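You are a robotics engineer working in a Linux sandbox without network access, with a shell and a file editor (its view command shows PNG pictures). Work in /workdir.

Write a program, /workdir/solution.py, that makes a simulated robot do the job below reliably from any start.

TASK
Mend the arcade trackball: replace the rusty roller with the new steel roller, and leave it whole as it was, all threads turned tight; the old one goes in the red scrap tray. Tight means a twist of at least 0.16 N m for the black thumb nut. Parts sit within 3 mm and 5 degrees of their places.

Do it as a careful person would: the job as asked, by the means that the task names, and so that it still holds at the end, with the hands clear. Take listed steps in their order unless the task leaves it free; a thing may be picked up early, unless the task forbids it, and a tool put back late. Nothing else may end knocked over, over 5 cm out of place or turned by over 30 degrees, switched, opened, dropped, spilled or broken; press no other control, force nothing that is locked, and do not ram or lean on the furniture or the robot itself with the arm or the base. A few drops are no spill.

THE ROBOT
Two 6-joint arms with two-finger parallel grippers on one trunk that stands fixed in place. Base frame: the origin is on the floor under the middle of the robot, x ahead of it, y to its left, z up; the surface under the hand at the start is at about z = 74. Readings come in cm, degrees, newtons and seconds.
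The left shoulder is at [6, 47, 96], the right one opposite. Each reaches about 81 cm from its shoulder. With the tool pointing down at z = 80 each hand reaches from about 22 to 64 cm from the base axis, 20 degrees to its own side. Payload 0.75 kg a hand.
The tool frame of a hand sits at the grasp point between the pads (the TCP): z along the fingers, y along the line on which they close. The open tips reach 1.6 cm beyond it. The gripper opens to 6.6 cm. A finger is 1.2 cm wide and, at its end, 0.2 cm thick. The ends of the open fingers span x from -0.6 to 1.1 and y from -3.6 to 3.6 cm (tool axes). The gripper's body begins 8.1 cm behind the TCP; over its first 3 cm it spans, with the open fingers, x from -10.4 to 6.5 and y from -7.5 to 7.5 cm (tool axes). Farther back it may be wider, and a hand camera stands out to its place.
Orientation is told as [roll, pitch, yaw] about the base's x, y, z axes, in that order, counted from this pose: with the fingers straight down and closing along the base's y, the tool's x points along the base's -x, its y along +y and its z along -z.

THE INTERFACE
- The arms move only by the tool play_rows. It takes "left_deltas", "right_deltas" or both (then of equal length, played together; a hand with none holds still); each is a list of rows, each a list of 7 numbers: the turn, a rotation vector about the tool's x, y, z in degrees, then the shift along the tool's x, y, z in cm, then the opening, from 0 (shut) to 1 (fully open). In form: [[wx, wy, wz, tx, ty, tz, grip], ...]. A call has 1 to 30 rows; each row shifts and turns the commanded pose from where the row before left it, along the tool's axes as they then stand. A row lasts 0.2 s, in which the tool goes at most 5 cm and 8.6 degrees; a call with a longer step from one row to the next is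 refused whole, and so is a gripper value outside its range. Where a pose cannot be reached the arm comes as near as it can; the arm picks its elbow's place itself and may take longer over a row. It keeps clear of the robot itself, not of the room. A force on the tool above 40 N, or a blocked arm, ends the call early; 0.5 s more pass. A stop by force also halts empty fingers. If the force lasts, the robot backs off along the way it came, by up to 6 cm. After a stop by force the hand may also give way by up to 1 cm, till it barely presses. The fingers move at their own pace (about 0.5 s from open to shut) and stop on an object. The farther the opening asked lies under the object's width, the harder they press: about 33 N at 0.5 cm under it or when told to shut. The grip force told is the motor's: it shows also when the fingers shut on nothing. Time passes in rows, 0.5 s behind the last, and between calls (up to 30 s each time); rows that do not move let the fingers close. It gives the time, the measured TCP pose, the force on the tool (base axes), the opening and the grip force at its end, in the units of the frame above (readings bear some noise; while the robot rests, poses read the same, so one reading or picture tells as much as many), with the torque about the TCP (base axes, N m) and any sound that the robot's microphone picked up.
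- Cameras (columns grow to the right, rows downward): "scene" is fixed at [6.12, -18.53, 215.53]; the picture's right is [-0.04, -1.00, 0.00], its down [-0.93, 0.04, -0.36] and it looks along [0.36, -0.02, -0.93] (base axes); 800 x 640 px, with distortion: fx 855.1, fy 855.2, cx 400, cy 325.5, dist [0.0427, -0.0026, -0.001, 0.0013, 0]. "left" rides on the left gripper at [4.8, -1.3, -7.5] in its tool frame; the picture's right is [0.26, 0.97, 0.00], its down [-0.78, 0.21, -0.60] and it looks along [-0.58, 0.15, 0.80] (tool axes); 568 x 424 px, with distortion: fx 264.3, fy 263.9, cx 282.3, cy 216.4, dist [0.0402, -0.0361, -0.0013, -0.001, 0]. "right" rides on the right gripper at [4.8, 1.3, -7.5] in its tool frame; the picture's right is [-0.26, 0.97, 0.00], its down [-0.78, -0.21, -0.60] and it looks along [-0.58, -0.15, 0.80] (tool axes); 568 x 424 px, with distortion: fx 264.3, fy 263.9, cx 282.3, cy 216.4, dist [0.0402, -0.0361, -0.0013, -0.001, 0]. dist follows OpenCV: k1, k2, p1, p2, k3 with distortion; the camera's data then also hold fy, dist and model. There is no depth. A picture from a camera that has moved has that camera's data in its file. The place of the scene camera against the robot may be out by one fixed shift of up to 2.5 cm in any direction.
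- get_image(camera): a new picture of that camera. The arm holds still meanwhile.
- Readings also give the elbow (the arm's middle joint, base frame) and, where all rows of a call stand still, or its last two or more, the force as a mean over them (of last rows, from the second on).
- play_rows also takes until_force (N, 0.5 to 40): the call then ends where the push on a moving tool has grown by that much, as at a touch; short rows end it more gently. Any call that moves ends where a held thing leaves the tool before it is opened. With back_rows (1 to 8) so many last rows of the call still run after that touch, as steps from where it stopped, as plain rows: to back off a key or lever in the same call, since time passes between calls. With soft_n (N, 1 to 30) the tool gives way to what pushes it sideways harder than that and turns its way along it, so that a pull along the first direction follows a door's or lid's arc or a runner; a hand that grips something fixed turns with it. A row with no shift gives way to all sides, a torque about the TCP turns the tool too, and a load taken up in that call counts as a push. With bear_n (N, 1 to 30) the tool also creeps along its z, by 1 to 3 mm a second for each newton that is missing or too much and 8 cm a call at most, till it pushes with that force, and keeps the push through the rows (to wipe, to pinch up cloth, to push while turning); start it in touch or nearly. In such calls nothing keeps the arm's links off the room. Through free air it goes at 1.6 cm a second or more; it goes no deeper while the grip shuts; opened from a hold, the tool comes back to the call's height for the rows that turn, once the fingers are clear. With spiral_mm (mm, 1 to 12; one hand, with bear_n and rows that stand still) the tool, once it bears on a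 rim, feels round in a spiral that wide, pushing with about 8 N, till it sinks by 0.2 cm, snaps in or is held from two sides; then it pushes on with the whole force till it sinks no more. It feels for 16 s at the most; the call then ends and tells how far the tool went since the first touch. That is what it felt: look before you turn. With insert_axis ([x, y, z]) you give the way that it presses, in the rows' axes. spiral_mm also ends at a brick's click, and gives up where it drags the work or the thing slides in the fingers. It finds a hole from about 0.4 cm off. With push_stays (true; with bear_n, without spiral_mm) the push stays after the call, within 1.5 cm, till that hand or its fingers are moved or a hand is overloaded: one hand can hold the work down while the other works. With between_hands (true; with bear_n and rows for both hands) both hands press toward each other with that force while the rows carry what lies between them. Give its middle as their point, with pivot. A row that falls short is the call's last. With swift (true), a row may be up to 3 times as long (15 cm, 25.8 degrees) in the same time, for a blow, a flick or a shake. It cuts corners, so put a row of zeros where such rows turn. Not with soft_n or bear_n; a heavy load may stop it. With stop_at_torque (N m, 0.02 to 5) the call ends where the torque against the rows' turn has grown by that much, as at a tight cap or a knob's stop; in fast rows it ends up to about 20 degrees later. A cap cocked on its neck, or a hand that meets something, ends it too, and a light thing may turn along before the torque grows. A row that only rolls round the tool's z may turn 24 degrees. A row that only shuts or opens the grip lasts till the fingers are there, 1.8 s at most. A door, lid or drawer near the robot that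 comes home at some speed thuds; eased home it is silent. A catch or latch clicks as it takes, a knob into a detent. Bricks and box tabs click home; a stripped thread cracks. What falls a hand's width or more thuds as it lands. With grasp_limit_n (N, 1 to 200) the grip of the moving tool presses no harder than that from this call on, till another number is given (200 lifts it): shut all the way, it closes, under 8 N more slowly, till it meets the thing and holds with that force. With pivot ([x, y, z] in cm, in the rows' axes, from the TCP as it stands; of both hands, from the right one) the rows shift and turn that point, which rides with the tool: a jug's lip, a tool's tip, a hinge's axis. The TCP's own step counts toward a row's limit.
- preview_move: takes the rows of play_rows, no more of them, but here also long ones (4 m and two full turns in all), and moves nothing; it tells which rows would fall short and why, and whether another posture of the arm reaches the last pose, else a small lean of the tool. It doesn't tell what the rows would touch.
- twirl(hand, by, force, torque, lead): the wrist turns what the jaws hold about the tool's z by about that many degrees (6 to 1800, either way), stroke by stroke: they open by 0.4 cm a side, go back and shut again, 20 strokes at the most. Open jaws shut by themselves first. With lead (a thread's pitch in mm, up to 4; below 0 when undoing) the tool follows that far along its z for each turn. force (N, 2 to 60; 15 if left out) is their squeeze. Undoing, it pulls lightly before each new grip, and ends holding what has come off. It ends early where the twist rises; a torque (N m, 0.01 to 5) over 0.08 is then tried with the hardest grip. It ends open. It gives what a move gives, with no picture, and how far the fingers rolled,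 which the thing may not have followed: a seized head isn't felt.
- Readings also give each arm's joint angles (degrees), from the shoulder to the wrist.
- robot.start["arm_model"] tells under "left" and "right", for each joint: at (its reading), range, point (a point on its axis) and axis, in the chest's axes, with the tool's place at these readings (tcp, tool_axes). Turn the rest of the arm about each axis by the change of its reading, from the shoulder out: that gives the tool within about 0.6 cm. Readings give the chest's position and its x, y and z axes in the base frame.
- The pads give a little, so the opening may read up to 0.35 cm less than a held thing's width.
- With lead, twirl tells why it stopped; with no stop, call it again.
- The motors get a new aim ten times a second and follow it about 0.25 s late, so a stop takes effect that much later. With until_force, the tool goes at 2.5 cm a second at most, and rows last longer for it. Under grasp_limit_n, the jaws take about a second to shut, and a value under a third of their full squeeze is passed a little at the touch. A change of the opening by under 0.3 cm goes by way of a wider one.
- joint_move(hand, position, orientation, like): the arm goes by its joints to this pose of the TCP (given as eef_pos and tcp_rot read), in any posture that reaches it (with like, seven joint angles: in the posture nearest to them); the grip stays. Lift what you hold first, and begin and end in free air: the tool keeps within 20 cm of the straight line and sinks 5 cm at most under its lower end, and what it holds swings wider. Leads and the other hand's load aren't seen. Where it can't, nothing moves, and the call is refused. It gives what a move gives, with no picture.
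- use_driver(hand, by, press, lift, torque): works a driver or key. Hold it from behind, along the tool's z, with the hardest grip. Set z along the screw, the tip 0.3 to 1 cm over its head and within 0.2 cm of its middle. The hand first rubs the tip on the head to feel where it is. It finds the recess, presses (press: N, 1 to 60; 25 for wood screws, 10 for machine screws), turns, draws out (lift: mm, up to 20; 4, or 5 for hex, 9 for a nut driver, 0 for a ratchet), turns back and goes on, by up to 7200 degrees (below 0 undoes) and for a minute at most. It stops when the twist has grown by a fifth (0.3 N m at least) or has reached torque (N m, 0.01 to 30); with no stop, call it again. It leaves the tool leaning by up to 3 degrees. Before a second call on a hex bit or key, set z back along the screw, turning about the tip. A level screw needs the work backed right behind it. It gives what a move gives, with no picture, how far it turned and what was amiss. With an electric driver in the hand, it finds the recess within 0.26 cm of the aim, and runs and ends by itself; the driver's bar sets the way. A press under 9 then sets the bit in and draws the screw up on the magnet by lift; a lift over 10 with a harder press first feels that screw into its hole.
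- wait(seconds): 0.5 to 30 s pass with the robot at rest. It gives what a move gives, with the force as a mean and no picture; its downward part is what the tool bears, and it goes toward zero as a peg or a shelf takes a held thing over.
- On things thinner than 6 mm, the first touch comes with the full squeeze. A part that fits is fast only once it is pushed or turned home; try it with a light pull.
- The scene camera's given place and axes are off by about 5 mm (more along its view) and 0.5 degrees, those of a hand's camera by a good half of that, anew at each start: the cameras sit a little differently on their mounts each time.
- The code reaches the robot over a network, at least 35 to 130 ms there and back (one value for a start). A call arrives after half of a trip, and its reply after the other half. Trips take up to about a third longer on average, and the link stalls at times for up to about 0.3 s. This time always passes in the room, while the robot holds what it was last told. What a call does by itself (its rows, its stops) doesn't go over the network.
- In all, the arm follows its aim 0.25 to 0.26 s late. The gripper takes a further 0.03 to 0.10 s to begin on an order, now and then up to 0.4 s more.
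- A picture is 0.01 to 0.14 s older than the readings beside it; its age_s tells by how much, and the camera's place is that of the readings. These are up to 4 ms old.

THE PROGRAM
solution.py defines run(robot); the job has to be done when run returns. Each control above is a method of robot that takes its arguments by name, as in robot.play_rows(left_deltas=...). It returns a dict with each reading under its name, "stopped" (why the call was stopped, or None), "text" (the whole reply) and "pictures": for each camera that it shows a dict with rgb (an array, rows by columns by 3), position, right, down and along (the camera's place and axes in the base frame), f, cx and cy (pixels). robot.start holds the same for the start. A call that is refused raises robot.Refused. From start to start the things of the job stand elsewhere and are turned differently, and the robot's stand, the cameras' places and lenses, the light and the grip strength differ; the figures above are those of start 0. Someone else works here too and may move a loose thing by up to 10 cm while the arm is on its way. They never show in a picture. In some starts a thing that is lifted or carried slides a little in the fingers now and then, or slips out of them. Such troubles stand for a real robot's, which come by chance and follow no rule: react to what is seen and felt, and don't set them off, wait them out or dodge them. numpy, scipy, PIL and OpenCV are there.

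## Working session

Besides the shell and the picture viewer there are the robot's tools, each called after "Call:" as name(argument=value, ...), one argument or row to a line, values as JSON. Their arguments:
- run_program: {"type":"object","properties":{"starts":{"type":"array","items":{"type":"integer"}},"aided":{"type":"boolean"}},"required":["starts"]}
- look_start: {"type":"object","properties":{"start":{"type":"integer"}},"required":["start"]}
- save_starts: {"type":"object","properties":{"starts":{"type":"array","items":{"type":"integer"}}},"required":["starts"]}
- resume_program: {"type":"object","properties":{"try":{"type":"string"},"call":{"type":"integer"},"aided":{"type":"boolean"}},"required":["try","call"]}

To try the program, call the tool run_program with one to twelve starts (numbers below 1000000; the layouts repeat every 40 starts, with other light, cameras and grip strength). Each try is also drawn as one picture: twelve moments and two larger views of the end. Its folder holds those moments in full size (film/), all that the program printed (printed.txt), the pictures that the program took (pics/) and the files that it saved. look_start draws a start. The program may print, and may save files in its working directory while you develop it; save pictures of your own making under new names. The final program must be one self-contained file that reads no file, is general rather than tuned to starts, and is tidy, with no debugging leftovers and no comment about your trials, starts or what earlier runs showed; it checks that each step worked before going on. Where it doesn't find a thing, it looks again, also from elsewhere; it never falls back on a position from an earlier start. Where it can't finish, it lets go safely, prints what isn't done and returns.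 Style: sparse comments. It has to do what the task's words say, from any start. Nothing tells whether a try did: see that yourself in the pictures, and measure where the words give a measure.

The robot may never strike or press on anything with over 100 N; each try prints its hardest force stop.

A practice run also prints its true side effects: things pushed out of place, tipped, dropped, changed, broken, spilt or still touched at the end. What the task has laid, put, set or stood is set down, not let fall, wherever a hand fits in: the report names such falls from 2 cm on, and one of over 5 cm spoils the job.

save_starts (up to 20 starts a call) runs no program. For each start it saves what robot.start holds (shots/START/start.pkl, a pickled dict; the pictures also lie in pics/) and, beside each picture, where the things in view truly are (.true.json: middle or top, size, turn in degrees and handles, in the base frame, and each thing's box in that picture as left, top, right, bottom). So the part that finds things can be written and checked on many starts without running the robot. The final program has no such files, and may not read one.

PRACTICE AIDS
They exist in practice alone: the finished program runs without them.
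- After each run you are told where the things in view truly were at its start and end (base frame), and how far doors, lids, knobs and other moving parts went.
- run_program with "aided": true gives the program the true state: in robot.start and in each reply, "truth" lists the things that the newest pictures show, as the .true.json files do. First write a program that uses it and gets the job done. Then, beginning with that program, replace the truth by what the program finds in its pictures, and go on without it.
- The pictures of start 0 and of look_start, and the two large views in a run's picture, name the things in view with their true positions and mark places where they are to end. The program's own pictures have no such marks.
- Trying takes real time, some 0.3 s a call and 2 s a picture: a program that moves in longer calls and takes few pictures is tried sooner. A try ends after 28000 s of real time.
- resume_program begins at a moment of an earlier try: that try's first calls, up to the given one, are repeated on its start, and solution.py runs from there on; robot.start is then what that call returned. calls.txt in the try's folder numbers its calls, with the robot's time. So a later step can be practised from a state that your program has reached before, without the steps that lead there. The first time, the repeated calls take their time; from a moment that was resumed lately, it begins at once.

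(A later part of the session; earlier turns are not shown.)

View /workdir/pics/m.png

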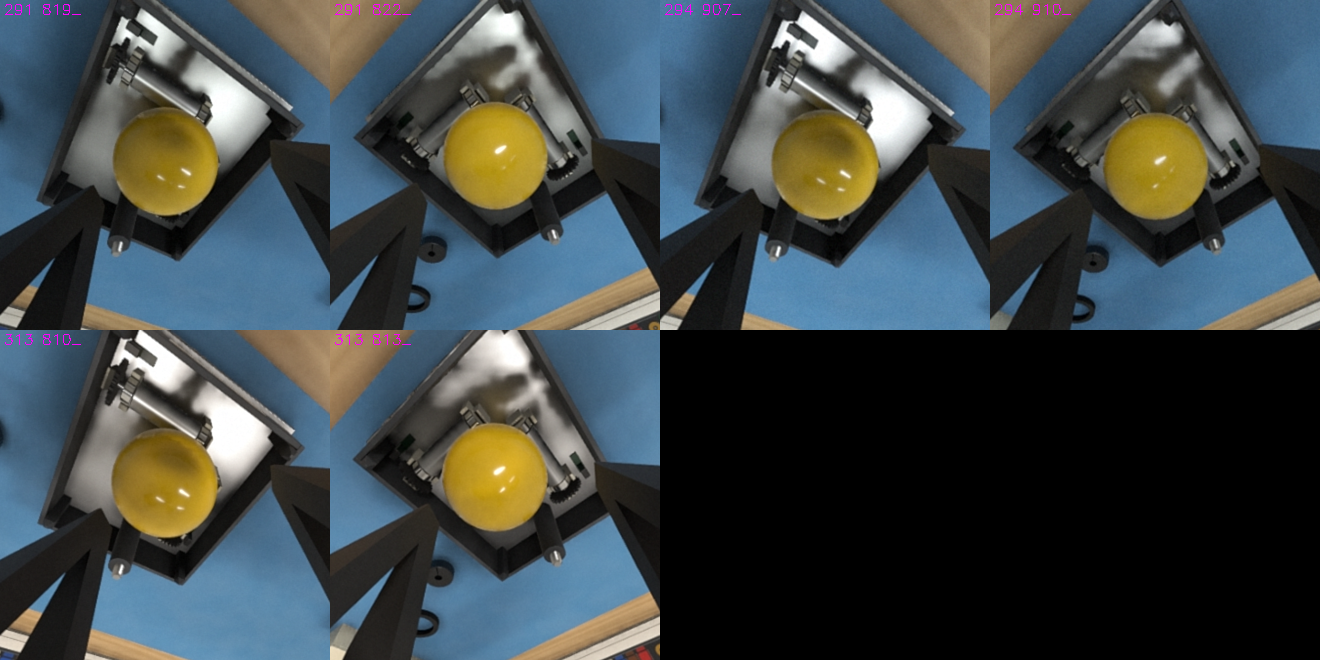

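View /workdir/runs/051_start313/film.png

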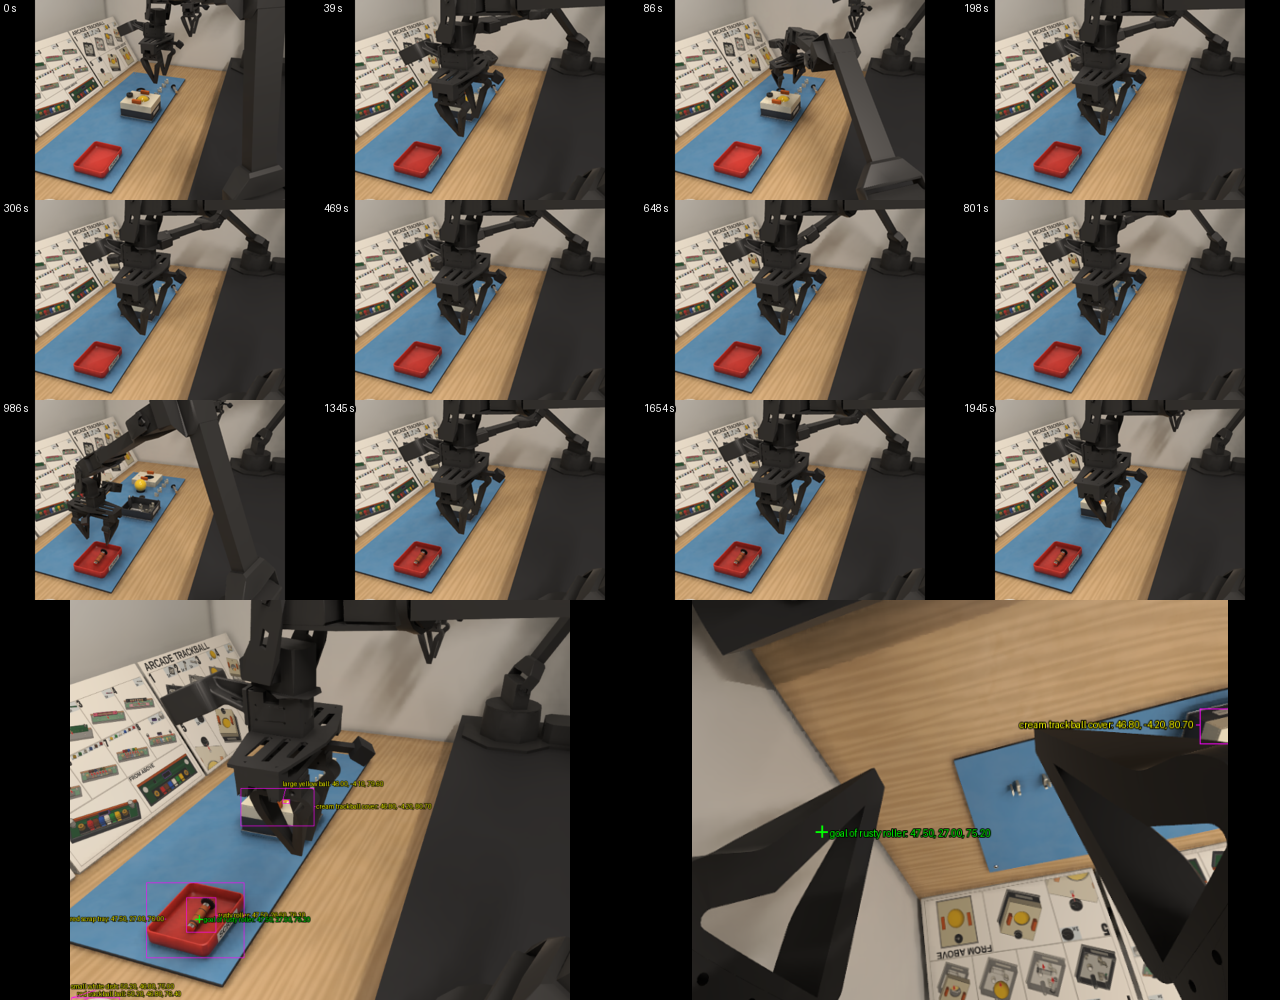

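View /workdir/runs/051_start317/film.png

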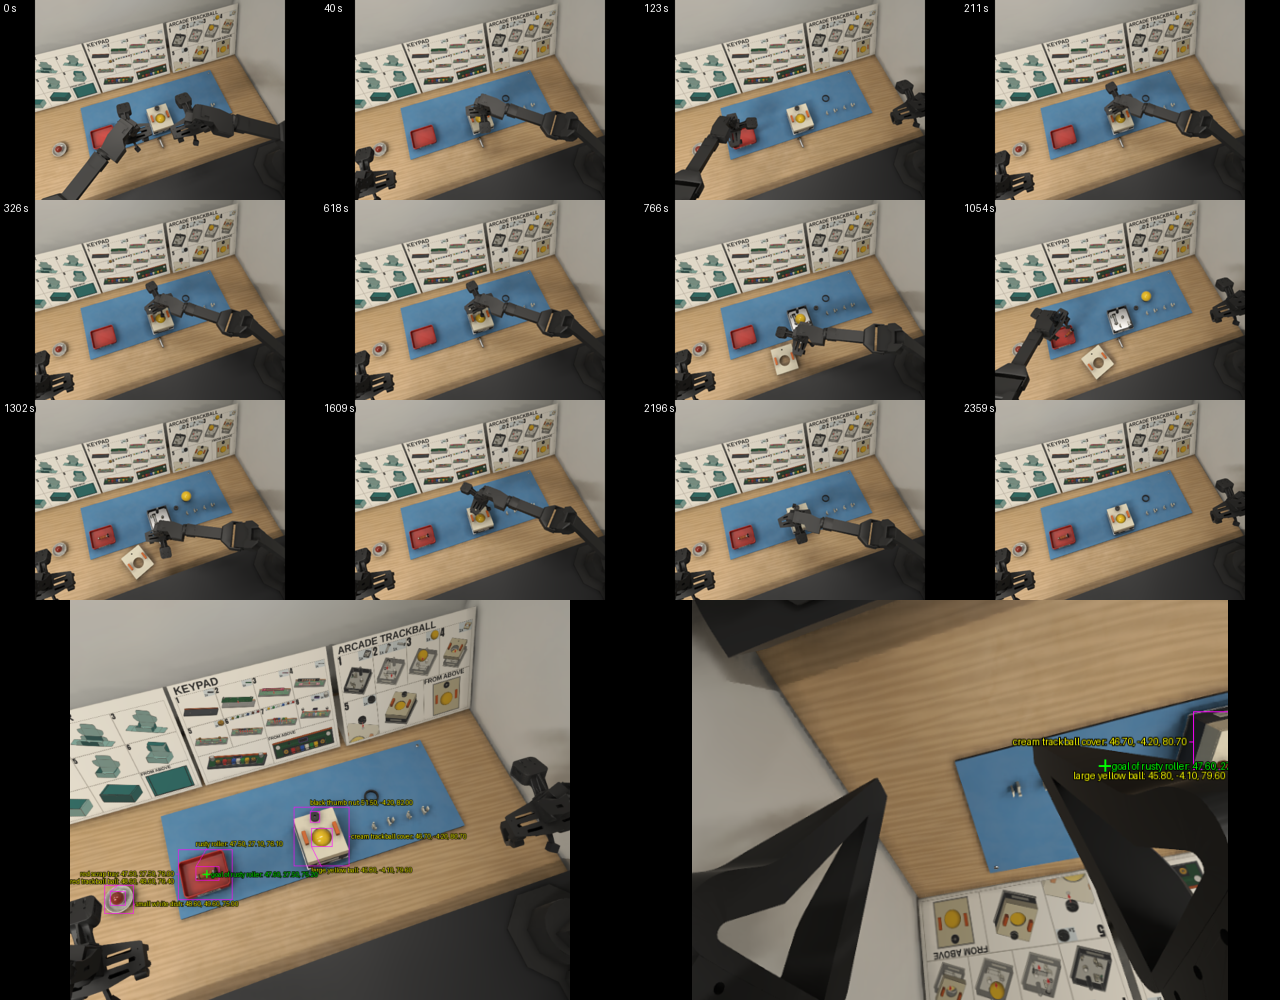

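```bash
cd /workdir && ls runs/051_start313/pics/*.png | sort -V | tail -12; python3 - <<'E'
import glob,cv2,os,numpy as np
fs=sorted(glob.glob('/workdir/runs/051_start313/pics/*.png'),key=lambda f:int(os.path.basename(f).split('_')[0]))
r=[f for f in fs if 'right' in f][-5:]+[f for f in fs if 'scene' in f][-1:]
ims=[]
for f in r:
    im=cv2.resize(cv2.imread(f),(568,424)); cv2.putText(im,os.path.basename(f),(3,14),0,.5,(255,0,255)); ims.append(im)
cv2.imwrite('/workdir/pics/m313.png',np.vstack([np.hstack(ims[:3]),np.hstack(ims[3:])]))
E
grep -n "not where it was" solution.py; grep -n "^def \|^class \|    def " solution.py | sed -n 1,200p
```

```text
runs/051_start313/pics/1250_right.png
runs/051_start313/pics/1253_right.png
runs/051_start313/pics/1256_right.png
runs/051_start313/pics/1262_right.png
runs/051_start313/pics/1276_right.png
runs/051_start313/pics/1279_right.png
runs/051_start313/pics/1282_right.png
runs/051_start313/pics/1285_right.png
runs/051_start313/pics/1291_right.png
runs/051_start313/pics/1302_right.png
runs/051_start313/pics/1305_right.png
runs/051_start313/pics/1308_right.png
1230:                raise Mishap(f'the {guide.name} is not where it was')
1263:                    raise Mishap(f'the {host.name} is not where it was')
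1501:            raise Mishap('the thumb nut is not where it was')
23:class Stuck(Exception):
27:class Mishap(Stuck):
33:def turn(vector):
37:def turn_of(R):
41:def frame(point=(0, 0, 0), R=np.eye(3)):
47:def flat(point, yaw=0.0):
51:def twist(six):
55:def apply(T, points):
59:def apply_each(poses, points):
64:def gap(goal, now):
68:def raised(T, height):
72:def unit(vector):
76:def heading(vector):
80:def wrap(angle):
84:def swing(a, b):
90:def ramp(value, low, high):
94:def robust_fit(residuals, x, sigma, scale, steps=3):
104:class Shape:
107:    def __init__(self, colour, centre, half, rounded='', solid=True):
112:    def vertices(self, eye):
128:    def hides(self, eye, points):
140:    def surface(self, spacing=1.0):
147:    def distance(self, points):
156:def box(colour, xs, ys, zs, solid=True):
161:def walls(xs, ys, top):
166:def post(colour, x, y, radius, zs, solid=True):
170:def shaft(colour, radius, xs):
200:def hand_points(opening):
205:def hand_axes(yaw, pitch=0.0):
210:def hand_at(point, R, local=PINCH):
215:def spins(axis, angles):
219:def circle(radius, z, count=12):
223:def border(xs, ys, z):
228:class Thing:
244:    def surface(self, spacing=1.0):
247:    def shun(self, hold):
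252:    def distance_from(self, pose):
257:class Board(Thing):
265:class Tray(Thing):
273:class Ring(Thing):
280:class Housing(Thing):
298:class Cover(Thing):
313:class Ball(Thing):
324:class Nut(Thing):
336:class Roller(Thing):
348:    def __init__(self, name, colour):
388:class View:
391:    def __init__(self, picture):
405:    def colour(self, name):
408:    def project(self, points, camera=None):
422:    def pixels_per_cm(self, point):
425:    def shows(self, pixels):
428:    def blobs(self, colour, least=6):
434:    def outline(self, shapes, T, others=(), spacing=4.0):
458:    def sees(self, points, bodies):
471:    def edges(self, shapes, T, reach, others=()):
494:def sample(image, pixels):
503:def fit_part(views, shapes, guess, freedom, others=(), reaches=(12, 8, 5, 3, 2), pivot=None):
505:    def moved(x):
508:    def residuals(x):
522:def colour_at(views, colour, points, others=()):
532:def search(views, signs, centre, reach, level, yaws, others=(), step=0.3):
558:class Chart:
562:    def __init__(self, ground):
569:    def mark(self, bare):
575:    def add_view(self, view):
580:    def add_thing(self, thing):
584:    def room(self, points):
599:class Arm:
602:    def __init__(self, robot, side):
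618:    def chain(self, q):
629:    def solve(self, goal, q, damping=1e-5):
638:    def pose_of(self, q, errors=None):
642:    def joints_for(self, pose, q):
646:    def foot(self):
650:    def pose(self):
654:    def shoulder(self):
657:    def bearing(self, point):
660:    def wrist(self, pose):
663:    def spare_reach(self, pose):
668:    def clears_stand(self, points, margin=0):
672:    def attitude(self, pose):
677:    def strain(self, poses):
686:    def take(self, reply):
697:    def slack(self, q):
703:    def drive(self, path, rest=1, touching=False, **options):
731:    def check_load(self):
739:    def fine_joints_for(self, pose, q):
741:        def miss(q):
752:    def follow(self, poses, fine=False, **options):
758:    def drawn_in(self, pose, spare):
762:    def line(self, start, goal, pace=2.5):
775:    def move(self, *goals, pace=2.5, **options):
781:    def settle(self, goal, within=0.06, tries=8, fine=False):
794:    def go(self, goal, within, pace, tries=8):
798:    def grip(self, opening, **options):
803:    def look(self):
809:    def place_camera(self, view):
818:    def viewpoint(self, point, distance, yaw, pitch=0.0):
828:    def fit_mount(self, views):
853:    def fit_to_marks(self, marks):
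855:        def residuals(errors):
862:    def fit_to_edges(self, views, things, board):
864:        def bodies(x):
868:        def residuals(x):
894:class Bench:
897:    def __init__(self, robot):
910:    def held(self):
913:    def bodies(self, *without):
916:    def ground(self, points):
920:    def level(self, points, *without):
930:    def holds_assembly(self, thing):
933:    def is_covered(self, thing):
937:    def note(self, thing, pose):
943:    def mount(self, thing, host, seat):
947:    def unmount(self, thing):
950:    def nearest(self, point):
955:    def scene(self, earlier=None, ahead=PARKED_AHEAD):
968:    def find_trackball(self):
980:    def survey(self):
1002:    def calibrate(self, arm, surroundings):
1021:    def sight_trackball(self, view, top):
1034:    def spot(self, thing, views, centre, reach):
1036:        def level(points):
1046:    def fit(self, thing, views, guess, freedom):
1051:    def track(self, thing, views):
1058:    def inspect(self, thing, guess):
1079:    def find(self, thing, guesses=None):
1081:        def leads():
1096:    def look_round(self):
1105:    def room(self, points, *without):
1117:    def is_free(self, arm, poses, margin=1.2):
1124:    def park(self, arm, ahead=PARKED_AHEAD):
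1132:    def travel(self, arm, goal):
1143:    def look_at(self, arm, point, distance, roll=0, pitch=0):
1157:    def costs(self, arm, thing, tools, limit=TOO_AWKWARD):
1159:        def least_room(tools):
1171:    def stance(self, arm, thing, pose, hold):
1179:    def grasp_costs(self, thing, pose):
1187:    def choose(self, thing, *costs):
1195:    def free_spot(self, thing, near, yaw, arms):
1209:    def spare_seat(self, thing):
1215:    def standoff(self, pose, depth):
1222:    def reach_for(self, arm, thing, hold, guide=None):
1235:    def pick(self, arm, thing, hold):
1243:    def check_hold(self, arm, view):
1254:    def hover(self, arm, host, seat, height):
1268:    def release(self, arm, opening):
1273:    def place(self, arm, host, seat):
1280:    def slide(self, part, goal):
1293:    def let_go(self):
1301:    def persist(self, attempt, *things):
1319:    def route(self, thing, host, seat):
1329:    def bring(self, thing, host, seat, within):
1331:        def attempt():
1352:    def set_aside(self, thing):
1367:class Swivel:
1370:    def __init__(self, arm, nut, middle):
1375:    def pose(self, angle, height=0.0):
1378:    def to(self, angle, height=0.0, touching=True):
1383:    def regrip(self, angle, force):
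1392:class Job(Bench):
1397:    def on_stud(self, turns):
1400:    def nut_is_on(self):
1405:    def nut_hold(self, *poses):
1409:    def reach_nut(self):
1414:    def strokes(self, way):
1425:    def comes_free(self, arm):
1427:        def over_cover():
1443:    def loosen_nut(self):
1454:    def start_nut(self, offset):
1479:    def wrench(self):
1491:    def tighten_nut(self):
1505:    def unscrew_nut(self):
1509:    def screw_nut(self):
1514:    def rest_ball(self):
1519:    def scrap_roller(self):
1531:    def make_room(self):
1541:    def seat_roller(self):
1545:    def install(self, thing, seat):
1550:    def square_up(self):
1557:    def steps(self):
1569:    def clear_hands(self):
1576:def run(robot):
```

View /workdir/pics/m313.png

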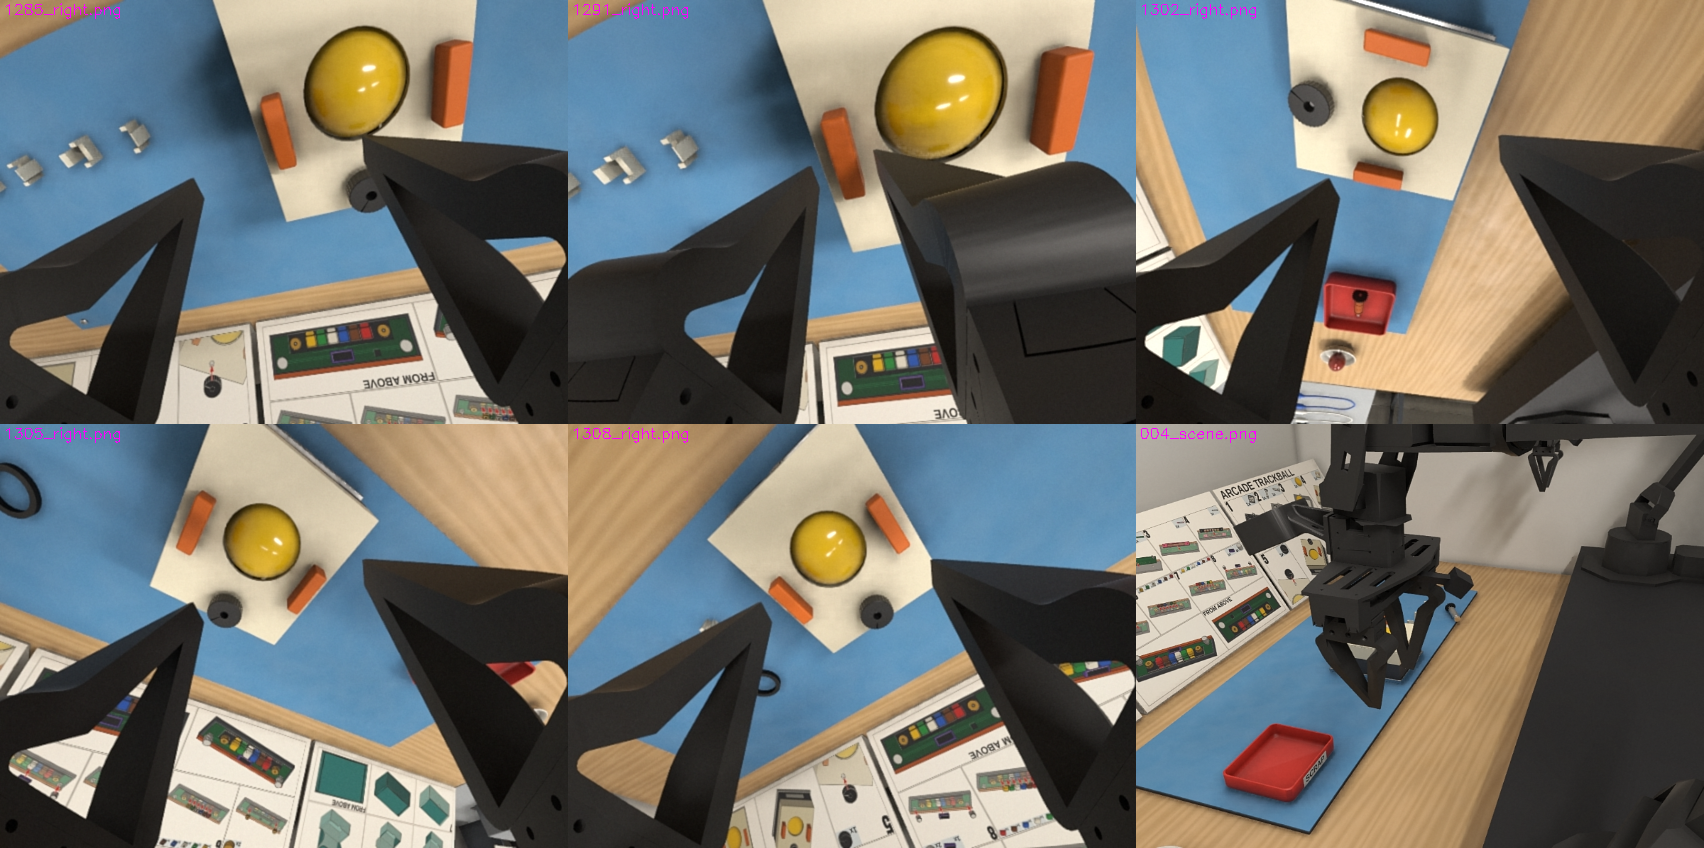

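```bash
cd /workdir && sed -n 890,1240p solution.py
```

```text
TOO_AWKWARD = 130
GOOD_FIT = 0.42


class Bench:
    """Knows where things are, and moves them about without touching others."""

    def __init__(self, robot):
        self.robot = robot
        self.right, self.left = self.arms = Arm(robot, 'right'), Arm(robot, 'left')
        self.board, self.tray, self.ring, self.housing = Board(), Tray(), Ring(), Housing()
        self.cover, self.ball, self.nut = Cover(), Ball(), Nut()
        self.old, self.new = Roller('rusty roller', 'rust'), Roller('new roller', 'steel')
        self.sound = Roller('sound roller', 'steel')
        self.things = [self.tray, self.ring, self.housing, self.cover, self.ball, self.nut,
                       self.old, self.new, self.sound]
        self.assembly = [self.housing]
        self.working = self.scene_camera = self.chart = None

    @property
    def held(self):
        return self.working and self.working.load

    def bodies(self, *without):
        return [(thing.shapes, thing.pose) for thing in self.things if thing.pose is not None and thing not in without]

    def ground(self, points):
        inside = (np.abs(apply(inv(self.board.pose), points)[..., :2]) < self.board.shapes[0].half[:2]).all(-1)
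        return np.where(inside, 0, -self.board.thickness)

    def level(self, points, *without):
        """Height of the ground under points, or of the deck of a thing that stands there."""
        level = self.ground(points)
        for thing in self.things:
            if thing.deck is not None and thing.pose is not None and thing not in without:
                outer = thing.shapes[0]
                over = (np.abs(apply(inv(thing.pose), points) - outer.centre) < outer.half)[..., :2].all(-1)
                level = np.where(over, np.maximum(level, thing.pose[2, 3] + thing.deck), level)
        return level

    def holds_assembly(self, thing):
        return thing in self.assembly and thing.deck is not None

    def is_covered(self, thing):
        lid = {self.housing: self.cover, self.ring: self.ball}.get(thing)
        return lid is not None and norm((lid.pose - thing.pose)[:2, 3]) < 4

    def note(self, thing, pose):
        """Records where a thing is; assembled parts shift together."""
        shift = pose @ inv(thing.pose)
        for other in self.assembly if self.holds_assembly(thing) else [thing]:
            other.pose = shift @ other.pose

    def mount(self, thing, host, seat):
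        thing.pose = host.pose @ seat
        self.assembly.append(thing)

    def unmount(self, thing):
        self.assembly = [part for part in self.assembly if part is not thing]

    def nearest(self, point):
        return min(self.arms, key=lambda arm: (arm.load is None, norm(point - arm.shoulder)))

    # ---- getting to know the place

    def scene(self, earlier=None, ahead=PARKED_AHEAD):
        """A view from the fixed camera; an earlier picture fills in what the dark arms hide."""
        for arm in self.arms:
            self.park(arm, ahead)
        picture = dict(self.robot.get_image(camera='scene')['pictures']['scene'])
        if earlier:
            hidden = 0.85 * np.max(earlier['rgb'], axis=2) > np.max(picture['rgb'], axis=2)
            picture['rgb'] = np.where(hidden[..., None], earlier['rgb'], picture['rgb'])
        view = View(picture)
        if self.scene_camera is not None:
            view.T = self.scene_camera
        return view

    def find_trackball(self):
        """Gives a view that shows the closed trackball, and its cover's pose in the robot's base frame."""
        picture, table = self.robot.start['pictures']['scene'], lambda _: TABLE_HEIGHT + Board.thickness
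        for ahead, enough in ((PARKED_AHEAD, 0.6), (36, 0.5), (50, GOOD_FIT)):
            view = self.scene(picture, ahead)
            score, pose = search([view], TRACKBALL_SIGNS, (45, 0), 45, table, range(0, 360, 6), step=0.4)[0]
            pose, share = fit_part([view], Cover.shapes, pose @ Housing.cover_seat, SLIDING, reaches=(8, 5, 3, 2))
            if score > 0.1 and share > enough:
                return view, pose
            picture = view.lens
        raise Stuck('the trackball was not found')

    def survey(self):
        scene, pose = self.find_trackball()
        self.right.base = self.left.base = Housing.cover_seat @ inv(pose)
        self.scene_camera = scene.T = self.right.base @ scene.T
        self.housing.pose = HOME
        self.mount(self.ball, self.housing, Housing.ball_seat)
        self.mount(self.cover, self.housing, Housing.cover_seat)
        self.mount(self.nut, self.cover, Cover.nut_seat)
        pose = search([scene], Board.signs, (0, 0), 30, lambda _: 0, Board.yaws, step=0.5)[0][1]
        self.board.pose = fit_part([scene], Board.shapes, pose, SLIDING, self.bodies(), (8, 5, 3, 2))[0]
        self.park(self.left)
        views = [*self.calibrate(self.right, [((3, -14, 0), 27, 50, 0), ((8, -24, 0), 27, -20, -15),
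                                              ((-8, -12, 0), 26, -20, -10)]),
                 *self.calibrate(self.left, [((5, 14, 0), 25, -40, 0), ((3, 28, 0), 27, 20, -15),
                                             ((-8, 12, 0), 24, 20, -10)])]
        self.chart = Chart(self.ground)
        self.chart.add_thing(self.housing)
        for view in views:
            self.chart.add_view(view)
        for thing in (self.tray, self.ring, self.new):
            self.find(thing, [pose for _, pose in self.spot(thing, [scene, *views], (0, 0), 42)])

    def calibrate(self, arm, surroundings):
        """Looks at the closed trackball from many sides to learn how the arm's readings are off."""
        top, mirror = np.array([0, 0, 6.8]), 1 if arm is self.right else -1
        stations = [(top, distance, roll * mirror, pitch) for distance, roll, pitch in
                    ((24, -20, 0), (20, 45, 0), (19, -75, 0), (16, -130, 0), (16, -20, 15), (16, 120, -5))]
        views, marks = [], []
        for point, distance, roll, pitch in stations + surroundings:
            view = self.look_at(arm, np.array(point, float), distance, roll, pitch)
            views.append(view)
            arm.fit_mount(views)
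            if len(views) <= 3:
                marks += self.sight_trackball(arm.place_camera(view), top)
                arm.fit_to_marks(marks)
            if len(views) == 3:
                arm.fit_to_edges(views, self.assembly, self.board)
        if arm.fit_to_edges(views, self.assembly, self.board) < 0.5:
            raise Stuck(f'the pictures of the {arm.side} hand do not agree with its readings')
        return views

    def sight_trackball(self, view, top):
        expected, scale = view.project(top), view.pixels_per_cm(top)
        area = np.pi * (2.3 * scale) ** 2
        balls = [c for c, a in view.blobs('yellow') if 0.3 * area < a < 2.5 * area and norm(c - expected) < 130]
        marks = [(view, top, pixel) for pixel in balls[:1]]
        for bar in Cover.bars * len(marks):
            point = apply(self.cover.pose, bar.centre)
            near = view.project(point) + balls[0] - expected
            marks += [(view, point, c) for c, _ in view.blobs('orange', area / 10) if norm(c - near) < 2.5 * scale][:1]
        return marks

    # ---- finding things

    def spot(self, thing, views, centre, reach):
        """Places where a thing seems to lie, with their scores, best first."""
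        def level(points):
            return (thing.pose - thing.resting)[2, 3] if fixed else self.level(points, thing) + perch

        fixed, found = self.holds_assembly(thing), []
        others = self.bodies(*self.assembly) if fixed else self.bodies(thing)
        for perch in (0,) if fixed else thing.perches:
            found += search(views, thing.signs, centre, reach, level, thing.yaws, others)
        found.sort(key=lambda place: -place[0])
        return [(score, pose @ thing.resting) for score, pose in found[:6] if score > 0.08]

    def fit(self, thing, views, guess, freedom):
        fits = [fit_part(views, thing.shapes, guess, freedom, self.bodies(), reaches)
                for reaches in ((14, 8, 5, 3, 2), (4, 3, 2))]
        return max(fits, key=lambda fit: fit[1])

    def track(self, thing, views):
        """Corrects a thing's pose by a little. Tells whether it was seen there."""
        pose, share = self.fit(thing, views, thing.pose, SLIDING)
        if share > GOOD_FIT:
            self.note(thing, pose)
        return share > GOOD_FIT

    def inspect(self, thing, guess):
        """Looks for a thing from three sides near a guessed pose. Gives the views if it is found."""
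        for _ in range(2):
            point, arm = guess[:3, 3], self.nearest(guess[:3, 3])
            distance = 13 + thing.shapes[0].half.max()
            views = [self.look_at(arm, point, distance, roll) for roll in (70, 0, -70)]
            for view in views:
                self.chart.add_view(view)
            leads = [(0.7, guess), *[(0.3, pose) for pose in thing.errand], *self.spot(thing, views, point, 12)]
            freedom = SLIDING if thing in self.assembly else thing.freedom
            fits = [(score, *self.fit(thing, views, pose, freedom)) for score, pose in leads]
            _, guess, share = max(fits, key=lambda fit: fit[0] * max(fit[2] - GOOD_FIT, 0))
            if share < GOOD_FIT:
                break
            if norm(guess[:3, 3] - point) < 3:
                thing.pose = guess if thing.pose is None else thing.pose
                self.note(thing, guess)
                self.chart.add_thing(thing)
                return views
        return None

    def find(self, thing, guesses=None):
        """Gets a thing's exact pose, searching ever more widely if it is not where it should be."""
        def leads():
            yield from [thing.pose] if guesses is None else guesses
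            centre = (HOME if thing.pose is None else thing.pose)[:3, 3] * [1, 1, 0]
            for spread in (9, 25):
                views = [self.scene()]
                for point in (centre + [x * 8, y * spread, 0] for y in (1, 0, -1) for x in (-1, 1)):
                    views.append(self.look_at(self.nearest(point), point, 26, 0, -10))
                yield from (pose for _, pose in self.spot(thing, views, centre, 2 * spread))

        for guess in leads():
            views = self.inspect(thing, guess)
            if views:
                return views
        raise Stuck(f'the {thing.name} was not found')

    def look_round(self):
        """Makes sure that the loose parts still lie where they were last seen."""
        for thing in (self.cover, self.ball, self.new, self.nut):
            point = thing.pose[:3, 3]
            if thing not in self.assembly and not self.track(thing, [self.look_at(self.nearest(point), point, 18)]):
                self.find(thing)

    # ---- moving about

    def room(self, points, *without):
        """Distance of points from the nearest known thing."""
        flat_points = points.reshape(-1, 3)
        room = np.full(len(flat_points), 9.0)
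        for shapes, T in self.bodies(*without):
            local = apply(inv(T), flat_points)
            near = np.flatnonzero((np.abs(local - shapes[0].centre) < shapes[0].half.max() + 4).all(1))
            for shape in shapes:
                if shape.solid:
                    room[near] = np.minimum(room[near], shape.distance(local[near]))
        return room.reshape(points.shape[:-1])

    def is_free(self, arm, poses, margin=1.2):
        points = hand_points(max(arm.width, arm.opening))
        if arm.load:
            points = np.r_[points, apply(arm.hold, arm.load.surface())]
        points = apply_each(poses, points)
        return min(self.room(points, arm.load).min(), points[..., 2].min() - CLUTTER_HEIGHT) > margin

    def park(self, arm, ahead=PARKED_AHEAD):
        goal = frame(arm.shoulder, arm.base[:3, :3]) @ frame((ahead, -0.15 * arm.points[1][1], 7), hand_axes(0))
        if arm is self.working:
            self.travel(arm, goal)
            self.working = None
        else:
            arm.move(goal)

    def travel(self, arm, goal):
        """Goes up just high enough to pass over everything, across, and down to the goal."""
        if self.working not in (None, arm):
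            self.park(self.working)
        self.working, start = arm, arm.pose
        for level in np.arange(min(start[2, 3], goal[2, 3]), 32, 0.7):
            up, over = (raised(pose, max(level - pose[2, 3], 0)) for pose in (start, goal))
            if self.is_free(arm, [up, *arm.line(up, over, 1.0)]):
                break
        arm.move(up, over, goal, pace=1.2 if arm.load else 2.5)

    def look_at(self, arm, point, distance, roll=0, pitch=0):
        arm.opening = FULL_OPENING
        for farther in range(20):
            pose = arm.viewpoint(point, distance + farther, arm.bearing(point) + roll, pitch)
            if self.is_free(arm, pose, 1.5) and arm.clears_stand(pose[:3, 3], -2):
                break
        try:
            self.travel(arm, pose)
        except Mishap as mishap:
            print(f'Looking from elsewhere, because {mishap}.')
        return arm.look()

    # ---- choosing how to hold things and where to put them

    def costs(self, arm, thing, tools, limit=TOO_AWKWARD):
        """How awkward and how cramped each of an array of tool poses is."""
        def least_room(tools):
            points = apply_each(tools, hand_points(thing.opening))
            height = points[..., 2] - self.ground(points)
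            unknown = np.maximum(self.chart.room(points), height - CLUTTER_HEIGHT)
            return np.min([self.room(points, thing), height + 0.15, unknown], axis=(0, 2))

        costs = arm.strain(tools)
        possible = costs < limit
        if possible.any():
            costs[possible] += 150 * np.maximum(0.35 - least_room(tools[possible]), 0)
        return costs

    def stance(self, arm, thing, pose, hold):
        """The best tool pose that has a thing, held in this way, at a pose."""
        tools = pose @ thing.spins @ inv(hold)
        costs = self.costs(arm, thing, tools)
        if costs.min() > TOO_AWKWARD + 20:
            raise Mishap(f'the {arm.side} hand cannot get at the {thing.name} there')
        return tools[costs.argmin()]

    def grasp_costs(self, thing, pose):
        """The cost of each arm (rows) holding a thing at a pose by each of its grasps (columns)."""
        grasps, penalties = (np.array(column, float) for column in zip(*thing.grasps))
        costs = np.full((len(self.arms), len(grasps)), float(TOO_AWKWARD))
        for (arm, best), spin in itertools.product(zip(self.arms, costs), thing.spins):
            best[:] = np.minimum(best, self.costs(arm, thing, pose @ spin @ grasps, best))
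        return costs + penalties / 2

    def choose(self, thing, *costs):
        """The arm and the hold that suit all these grasp costs best."""
        total = np.where(np.max(costs, axis=0) < TOO_AWKWARD, sum(costs), np.inf)
        if np.isinf(total.min()):
            raise Stuck(f'neither hand can take the {thing.name} where it has to go')
        arm, grasp = np.unravel_index(total.argmin(), total.shape)
        return self.arms[arm], inv(thing.grasps[grasp][0])

    def free_spot(self, thing, near, yaw, arms):
        """A resting pose close to a point, in easy reach of the arms, with room for fingers all round."""
        spots = np.array(list(itertools.product(range(-40, 41), range(-40, 41), [0.0])))
        spots[:, 2] = self.ground(spots)
        outline = apply(flat((0, 0, 0), yaw), thing.surface(2)) * [1, 1, 0] + Z * 0.5
        reach = np.array([norm((spots - arm.shoulder)[:, :2], axis=1) for arm in arms])
        off_board = (spots[:, 2] < 0) * 3 * norm(outline, axis=1).max()
        costs = norm(spots - near, axis=1) + 5 * np.maximum(np.abs(reach - 43) - 13, 0).max(0) + off_board
        for spot in spots[np.argsort(costs + 500 * ~arms[0].clears_stand(spots, 3))]:
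            if self.chart.room(spot + outline).min() > 2 and self.room(spot + outline, thing).min() > 3.5 \
                    and (self.level(spot + outline + 1.5 * np.sign(outline), thing) == spot[2]).all():
                return flat(spot, yaw) @ thing.resting
        raise Stuck(f'there is no free place for the {thing.name}')

    def spare_seat(self, thing):
        point = thing.pose[:3, 3] * [1, 1, 0]
        return inv(self.board.pose) @ self.free_spot(thing, point, heading(thing.pose[:3, 0]), [self.nearest(point)])

    # ---- handling

    def standoff(self, pose, depth):
        """A tool pose drawn back along the fingers by a depth, or until they have room to open."""
        fingers = np.vstack([hand_points(opening) for opening in np.linspace(0, FULL_OPENING, 5)])
        while depth < 12 and self.room(apply(pose, fingers - Z * depth)).min() < 0.8:
            depth += 0.5
        return pose @ frame(Z * -depth)

    def reach_for(self, arm, thing, hold, guide=None):
        """Brings the open fingers round a thing, checking on the way where it (or its guide) is."""
        guide = guide or thing
        grasp = inv(thing.pose) @ self.stance(arm, thing, thing.pose, hold)
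        arm.opening = FULL_OPENING
        self.travel(arm, self.standoff(thing.pose @ grasp, 5))
        for depth in (-1.8, 0):
            if not self.track(guide, [arm.look()]):
                raise Mishap(f'the {guide.name} is not where it was')
            arm.grip(thing.opening)
            arm.go(thing.pose @ grasp @ frame(Z * depth), 0.08, pace=0.4 - depth / 4)
        return grasp

    def pick(self, arm, thing, hold):
        self.reach_for(arm, thing, hold)
        if abs(arm.grip(0, grasp_limit_n=FULL_GRIP) - thing.width) > 0.3:
            thing.shun(hold)
            raise Mishap(f'the fingers missed the {thing.name}')
        arm.load, arm.hold = thing, inv(arm.pose) @ thing.pose
```

```bash
cd /workdir && sed -n 1240,1589p solution.py
```

```text
        arm.load, arm.hold = thing, inv(arm.pose) @ thing.pose
        arm.move(raised(arm.pose, 1.5), pace=0.4)

    def check_hold(self, arm, view):
        """Sees how the load really sits in the fingers."""
        thing, pivot = arm.load, arm.pose @ frame(PINCH)
        fits = []
        for angle, slide in itertools.product((0, -15, 15, -35, 35), (0, 0.5)):
            guess = pivot @ twist([0, angle, 0, 0, 0, slide]) @ inv(pivot) @ arm.pose @ arm.hold
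            fits.append(fit_part([view], thing.shapes, guess, PINCHED, self.bodies(), pivot=pivot))
        pose, share = max(fits, key=lambda fit: fit[1] + 0.15 * (fit is fits[0]))
        if share > GOOD_FIT:
            thing.pose, arm.hold = pose, inv(arm.pose) @ pose

    def hover(self, arm, host, seat, height):
        """Brings the load exactly over a seat. Gives the tool pose that would have it seated."""
        thing = arm.load
        self.travel(arm, raised(self.stance(arm, thing, host.pose @ seat, arm.hold), height + 2))
        for _ in range(2):
            view = arm.look()
            self.check_hold(arm, view)
            if host is not self.board and len(view.outline(host.shapes, host.pose, self.bodies())[0]) > 40:
                if not self.track(host, [view]):
                    raise Mishap(f'the {host.name} is not where it was')
            tool = self.stance(arm, thing, host.pose @ seat, arm.hold)
            arm.go(raised(tool, height), 0.05, pace=0.6)
        return tool

    def release(self, arm, opening):
        arm.load = None
        arm.grip(max(opening, arm.width))
        arm.move(self.standoff(arm.pose, 3.5), pace=0.7)

    def place(self, arm, host, seat):
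        thing = arm.load
        tool = self.hover(arm, host, seat, 1.4)
        arm.go(raised(tool, 0.08), 0.11, pace=0.25, tries=3)
        self.release(arm, thing.opening)
        thing.pose = host.pose @ seat

    def slide(self, part, goal):
        """Drags the whole assembly over the board, by the grasp on a part that has the farthest to go."""
        ways = np.array([norm(apply(goal @ tool, PINCH) - apply(part.pose @ tool, PINCH)) for tool, _ in part.grasps])
        costs = self.grasp_costs(part, part.pose)
        arm, hold = self.choose(part, costs + 60 * (ways < ways.max() - 0.01))
        grasp = self.reach_for(arm, part, hold)
        give = 0.15 * unit(apply(goal @ grasp, PINCH) - apply(part.pose @ grasp, PINCH))
        arm.grip(0, grasp_limit_n=FULL_GRIP)
        arm.go(frame(give) @ goal @ inv(part.pose) @ arm.pose, 0.06, pace=0.2, tries=4)
        self.note(part, goal)
        self.release(arm, part.opening)
        self.find(part)

    def let_go(self):
        """Empties the working hand: a load is set down at a free place."""
        arm = self.working
        if self.held:
            self.place(arm, self.board, self.spare_seat(self.held))
        elif arm and arm.opening < FULL_OPENING:
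            self.release(arm, arm.width + 0.8)

    def persist(self, attempt, *things):
        """Repeats an attempt until it succeeds; after a mishap it lets go and finds the things anew."""
        upset = False
        for _ in range(TRIES):
            try:
                if upset:
                    self.let_go()
                    for thing in things:
                        if thing is not self.board and not self.is_covered(thing):
                            self.find(thing)
                upset = False
                if attempt():
                    return
            except Mishap as mishap:
                print(f'Trying again, because {mishap}.')
                upset = True
        raise Stuck(f'{TRIES} tries failed')

    def route(self, thing, host, seat):
        """Arm, hold, host and seat for a thing's next move: straight there, or first to where it can be taken anew."""
        goal = host.pose @ seat
        here, there = self.grasp_costs(thing, thing.pose), self.grasp_costs(thing, goal)
        if isinstance(thing, Roller) and (here + there).min() > here.min() + there.min() + 35:
            middle = (self.right.shoulder + self.left.shoulder) / 2 + self.right.base[:3, :3] @ X * 35
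            goal = self.free_spot(thing, middle * [1, 1, 0], heading(goal[:3, 0]), self.arms)
            host, seat, there = self.board, inv(self.board.pose) @ goal, self.grasp_costs(thing, goal)
        return (*self.choose(thing, here, there), host, seat)

    def bring(self, thing, host, seat, within):
        """Moves a thing onto a seat of a host, until it is seen to sit there."""
        def attempt():
            target = host, seat
            if self.is_covered(host):
                self.set_aside(thing)
                self.find(host)
            if not self.held:
                arm, hold, *target = self.route(thing, host, seat)
                thing.errand = thing.pose, host.pose @ seat
                self.pick(arm, thing, hold)
            self.place(self.working, *target)
            views = self.find(thing)
            if target[0] is self.tray:
                self.find(host)
            elif target[0] is self.housing and not self.is_covered(host):
                self.track(host, views)
            return thing.distance_from(host.pose @ seat) < within

        self.unmount(thing)
        self.persist(attempt, thing, host)
        thing.errand = ()

    def set_aside(self, thing):
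        self.bring(thing, self.board, self.spare_seat(thing), 2.5)


# ---------------------------------------------------------------- the job

THREAD_PITCH, THREAD_TURNS = 0.1, 5.7
GENTLE_GRIP = 15
# The hand leads the sinking nut by this much, so that it holds the trackball down.
BEARING_DOWN = 0.3
# Twists in N m. The joints' friction adds to the reading, so more than the asked 0.16 is wanted:
# the peak twist once, or the firm twist over some degrees if something slips.
SEAT_TWIST, FIRM_TWIST, PEAK_TWIST = 0.16, 0.25, 0.38


class Swivel:
    """A hand that swings to and fro about the nut's axis; `middle` is its pose at angle zero in the nut's frame."""

    def __init__(self, arm, nut, middle):
        self.arm, self.nut, self.middle, self.angle = arm, nut, middle, 0
        lean = norm(swing(-Z, middle[:3, 2]))
        self.limit = np.interp(lean, (0, 4, 10, 20), (70, 50, 38, 27))

    def pose(self, angle, height=0.0):
        return self.nut.pose @ flat(Z * height, angle) @ self.middle

    def to(self, angle, height=0.0, touching=True):
        angles = np.linspace(self.angle, angle, int(abs(angle - self.angle) / 7) + 2)[1:]
        self.arm.follow([self.pose(between, height) for between in angles], fine=True, touching=touching)
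        self.angle = angle

    def regrip(self, angle, force):
        self.arm.grip(Nut.opening)
        self.to(angle, touching=False)
        self.arm.settle(self.pose(angle), 0.1, tries=4, fine=True)
        if abs(self.arm.grip(0, grasp_limit_n=force) - Nut.width) > 0.3:
            raise Mishap('the fingers missed the thumb nut')
        self.arm.hold = inv(self.arm.pose) @ self.nut.pose


class Job(Bench):
    """Takes the trackball apart, swaps the roller and puts it together again."""
    turns = 0.0
    empty_seat = None

    def on_stud(self, turns):
        return raised(self.cover.pose @ Cover.nut_seat, np.clip(turns, 0, THREAD_TURNS) * THREAD_PITCH)

    def nut_is_on(self):
        if self.nut.distance_from(self.on_stud(self.turns)) > 0.5:
            self.unmount(self.nut)
        return self.nut in self.assembly

    def nut_hold(self, *poses):
        poses = raised(self.on_stud(0), 1), *poses
        return self.choose(self.nut, *[self.grasp_costs(self.nut, pose) for pose in poses])

    def reach_nut(self):
        self.nut.pose = self.on_stud(self.turns)
        arm, hold = self.nut_hold()
        return Swivel(arm, self.nut, self.reach_for(arm, self.nut, hold, self.cover))

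    def strokes(self, way):
        """Turns the nut about once round, up (1) or down (-1) its thread, pausing after each stroke."""
        hand = self.reach_nut()
        for _ in range(int(np.ceil(170 / hand.limit))):
            hand.regrip(-way * hand.limit, FULL_GRIP if way > 0 and self.turns < 0.2 else GENTLE_GRIP)
            self.turns += way * hand.limit / 180
            self.nut.pose = self.on_stud(self.turns)
            hand.to(way * hand.limit, 0 if way > 0 else -BEARING_DOWN)
            yield hand
        self.release(hand.arm, Nut.opening)

    def comes_free(self, arm):
        """Pulls lightly on the held nut and watches whether the cover stays behind."""
        def over_cover():
            return apply(inv(self.fit(self.cover, [arm.look()], self.cover.pose, TUMBLING)[0]) @ arm.pose, PINCH)[2]

        arm.grip(0, grasp_limit_n=FULL_GRIP)
        before, start, joints = over_cover(), arm.pose, arm.goal
        for lift in np.arange(0.3, 1.8, 0.15):
            arm.follow([raised(start, lift)], fine=True, touching=True)
            if (arm.pose - start)[2, 3] > 0.4:
                break
        if over_cover() - before > 0.25:
            self.unmount(self.nut)
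            arm.load = self.nut
        else:
            arm.drive([joints], touching=True)
        return arm.load is self.nut

    def loosen_nut(self):
        while self.nut_is_on():
            if self.turns > 2 * THREAD_TURNS:
                raise Stuck('the thumb nut does not come off')
            if self.turns > THREAD_TURNS - 1.2:
                self.look_round()
            for hand in self.strokes(1):
                if self.turns > THREAD_TURNS and self.comes_free(hand.arm):
                    break
        return True

    def start_nut(self, offset):
        """Presses the nut on the stud and turns it. Tells whether the thread has taken."""
        if not self.held:
            arm, hold = self.nut_hold(self.nut.pose)
            self.pick(arm, self.nut, hold)
        arm = self.working
        tool = self.hover(arm, self.cover, frame(offset + Z * THREAD_TURNS * THREAD_PITCH) @ Cover.nut_seat, 1)
        loose = Nut()
        loose.pose = tool @ arm.hold
        hand = Swivel(arm, loose, inv(arm.hold))
        hand.angle = min(hand.limit, 45)
        # A jerk of the thread may stop the arm; the pull tells either way whether it has taken.
        with contextlib.suppress(Mishap):
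            arm.go(hand.pose(hand.angle, 0.4), 0.04, pace=0.4)
            for height in (0.1, -0.2, -0.5):
                hand.to(hand.angle, height)
            hand.to(-hand.angle, -0.5)
        arm.load = None
        if self.comes_free(arm):
            return False
        self.release(arm, Nut.opening)
        self.turns = THREAD_TURNS - 0.2
        self.mount(self.nut, self.cover, inv(self.cover.pose) @ self.on_stud(self.turns))
        return True

    def wrench(self):
        """Turns the nut on in small steps with the hardest grip. Tells whether it has come tight."""
        hand, firm, tight = self.reach_nut(), 0, False
        hand.regrip(min(hand.limit, 30), FULL_GRIP)
        while not tight and hand.angle > -hand.limit:
            hand.to(hand.angle - (1 if hand.arm.torque > SEAT_TWIST else 2.5))
            firm += hand.arm.torque > FIRM_TWIST
            tight = hand.arm.torque > PEAK_TWIST or firm > 8
        print(f'The twist on the thumb nut reads {hand.arm.torque:.2f} N m.')
        self.release(hand.arm, Nut.opening)
        return tight

    def tighten_nut(self):
        """Runs the nut down with a grip that slips before it is tight, tightens it and sees if it is down."""
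        while self.turns > 0.3:
            for hand in self.strokes(-1):
                if hand.arm.torque > SEAT_TWIST and self.turns < 1:
                    self.turns = 0
        if not any(self.wrench() and self.wrench() for _ in range(20)):
            raise Stuck('the thumb nut does not come tight')
        pose, share = self.fit(self.nut, self.find(self.cover), self.on_stud(0), TUMBLING)
        if share < GOOD_FIT:
            raise Mishap('the thumb nut is not where it was')
        self.turns = (pose - self.on_stud(0))[2, 3] / THREAD_PITCH
        return self.turns < 3

    def unscrew_nut(self):
        self.persist(self.loosen_nut, self.cover, self.nut)
        self.set_aside(self.nut)

    def screw_nut(self):
        offsets = itertools.cycle([np.zeros(3)] * 2 + circle(0.15, 0, 4) + circle(0.25, 0, 6))
        self.persist(lambda: (self.nut_is_on() or any(self.start_nut(next(offsets)) for _ in range(3)))
                     and self.tighten_nut(), self.cover, self.nut)

    def rest_ball(self):
        if norm((self.new.pose - self.ring.pose)[:2, 3]) < 9:
            self.set_aside(self.new)
        self.bring(self.ball, self.ring, Ring.seat, 0.5)

    def scrap_roller(self):
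        views = self.find(self.housing)
        body = np.linspace(-X, X, 9) * 1.5
        rust = [colour_at(views, 'rust', apply(self.housing.pose @ seat, body)).mean() for seat in Housing.roller_seats]
        if max(rust) < 0.3:
            raise Stuck('neither roller looks rusty')
        self.empty_seat = Housing.roller_seats[np.argmax(rust)]
        self.mount(self.sound, self.housing, Housing.roller_seats[np.argmin(rust)])
        self.mount(self.old, self.housing, self.empty_seat)
        yaw = heading((inv(self.tray.pose) @ self.old.pose)[:3, 0])
        self.bring(self.old, self.tray, flat(Z * Tray.deck, yaw) @ Roller.resting, 3)

    def make_room(self):
        """Draws the open housing a little away from the new roller if it is in the hand's way."""
        back, costs = self.housing.pose @ frame(X * -1.8), []
        for pose in (back, self.housing.pose):
            self.note(self.housing, pose)
            costs.append(self.grasp_costs(self.new, self.new.pose).min())
        if costs[0] < costs[1] - 25 and norm(back[:2, 3]) < 3:
            self.slide(self.housing, back)
        return True

    def seat_roller(self):
        self.persist(self.make_room, self.housing)
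        self.install(self.new, self.empty_seat)

    def install(self, thing, seat):
        self.find(self.housing)
        self.bring(thing, self.housing, seat, 0.25)
        self.mount(thing, self.housing, seat)

    def square_up(self):
        """Slides the trackball back to where it stood, if it has crept."""
        for _ in range(4):
            if self.housing.distance_from(HOME) > 0.3:
                self.slide(self.cover, HOME @ Housing.cover_seat)
        return self.housing.distance_from(HOME) < 2

    def steps(self):
        return [('find the parts', self.survey),
                ('take off the thumb nut', self.unscrew_nut),
                ('take off the cover', lambda: self.set_aside(self.cover)),
                ('take out the ball', self.rest_ball),
                ('put the rusty roller in the scrap tray', self.scrap_roller),
                ('seat the new roller', self.seat_roller),
                ('seat the ball', lambda: self.install(self.ball, Housing.ball_seat)),
                ('seat the cover', lambda: self.install(self.cover, Housing.cover_seat)),
                ('screw the thumb nut tight', self.screw_nut),
                ('slide the trackball back to its place', lambda: self.persist(self.square_up, self.cover))]

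    def clear_hands(self):
        self.let_go()
        if self.working:
            self.park(self.working)
        return True


def run(robot):
    job = Job(robot)
    steps = job.steps()
    try:
        while steps:
            steps[0][1]()
            print('Done:', steps.pop(0)[0])
            job.look_round()
    except Exception as trouble:
        print(f'Stopped, because {trouble}. Not done:', '; '.join(name for name, _ in steps))
    try:
        job.persist(job.clear_hands)
    except (Stuck, robot.Refused) as trouble:
        print(f'The hands could not be drawn back, because {trouble}.')
```

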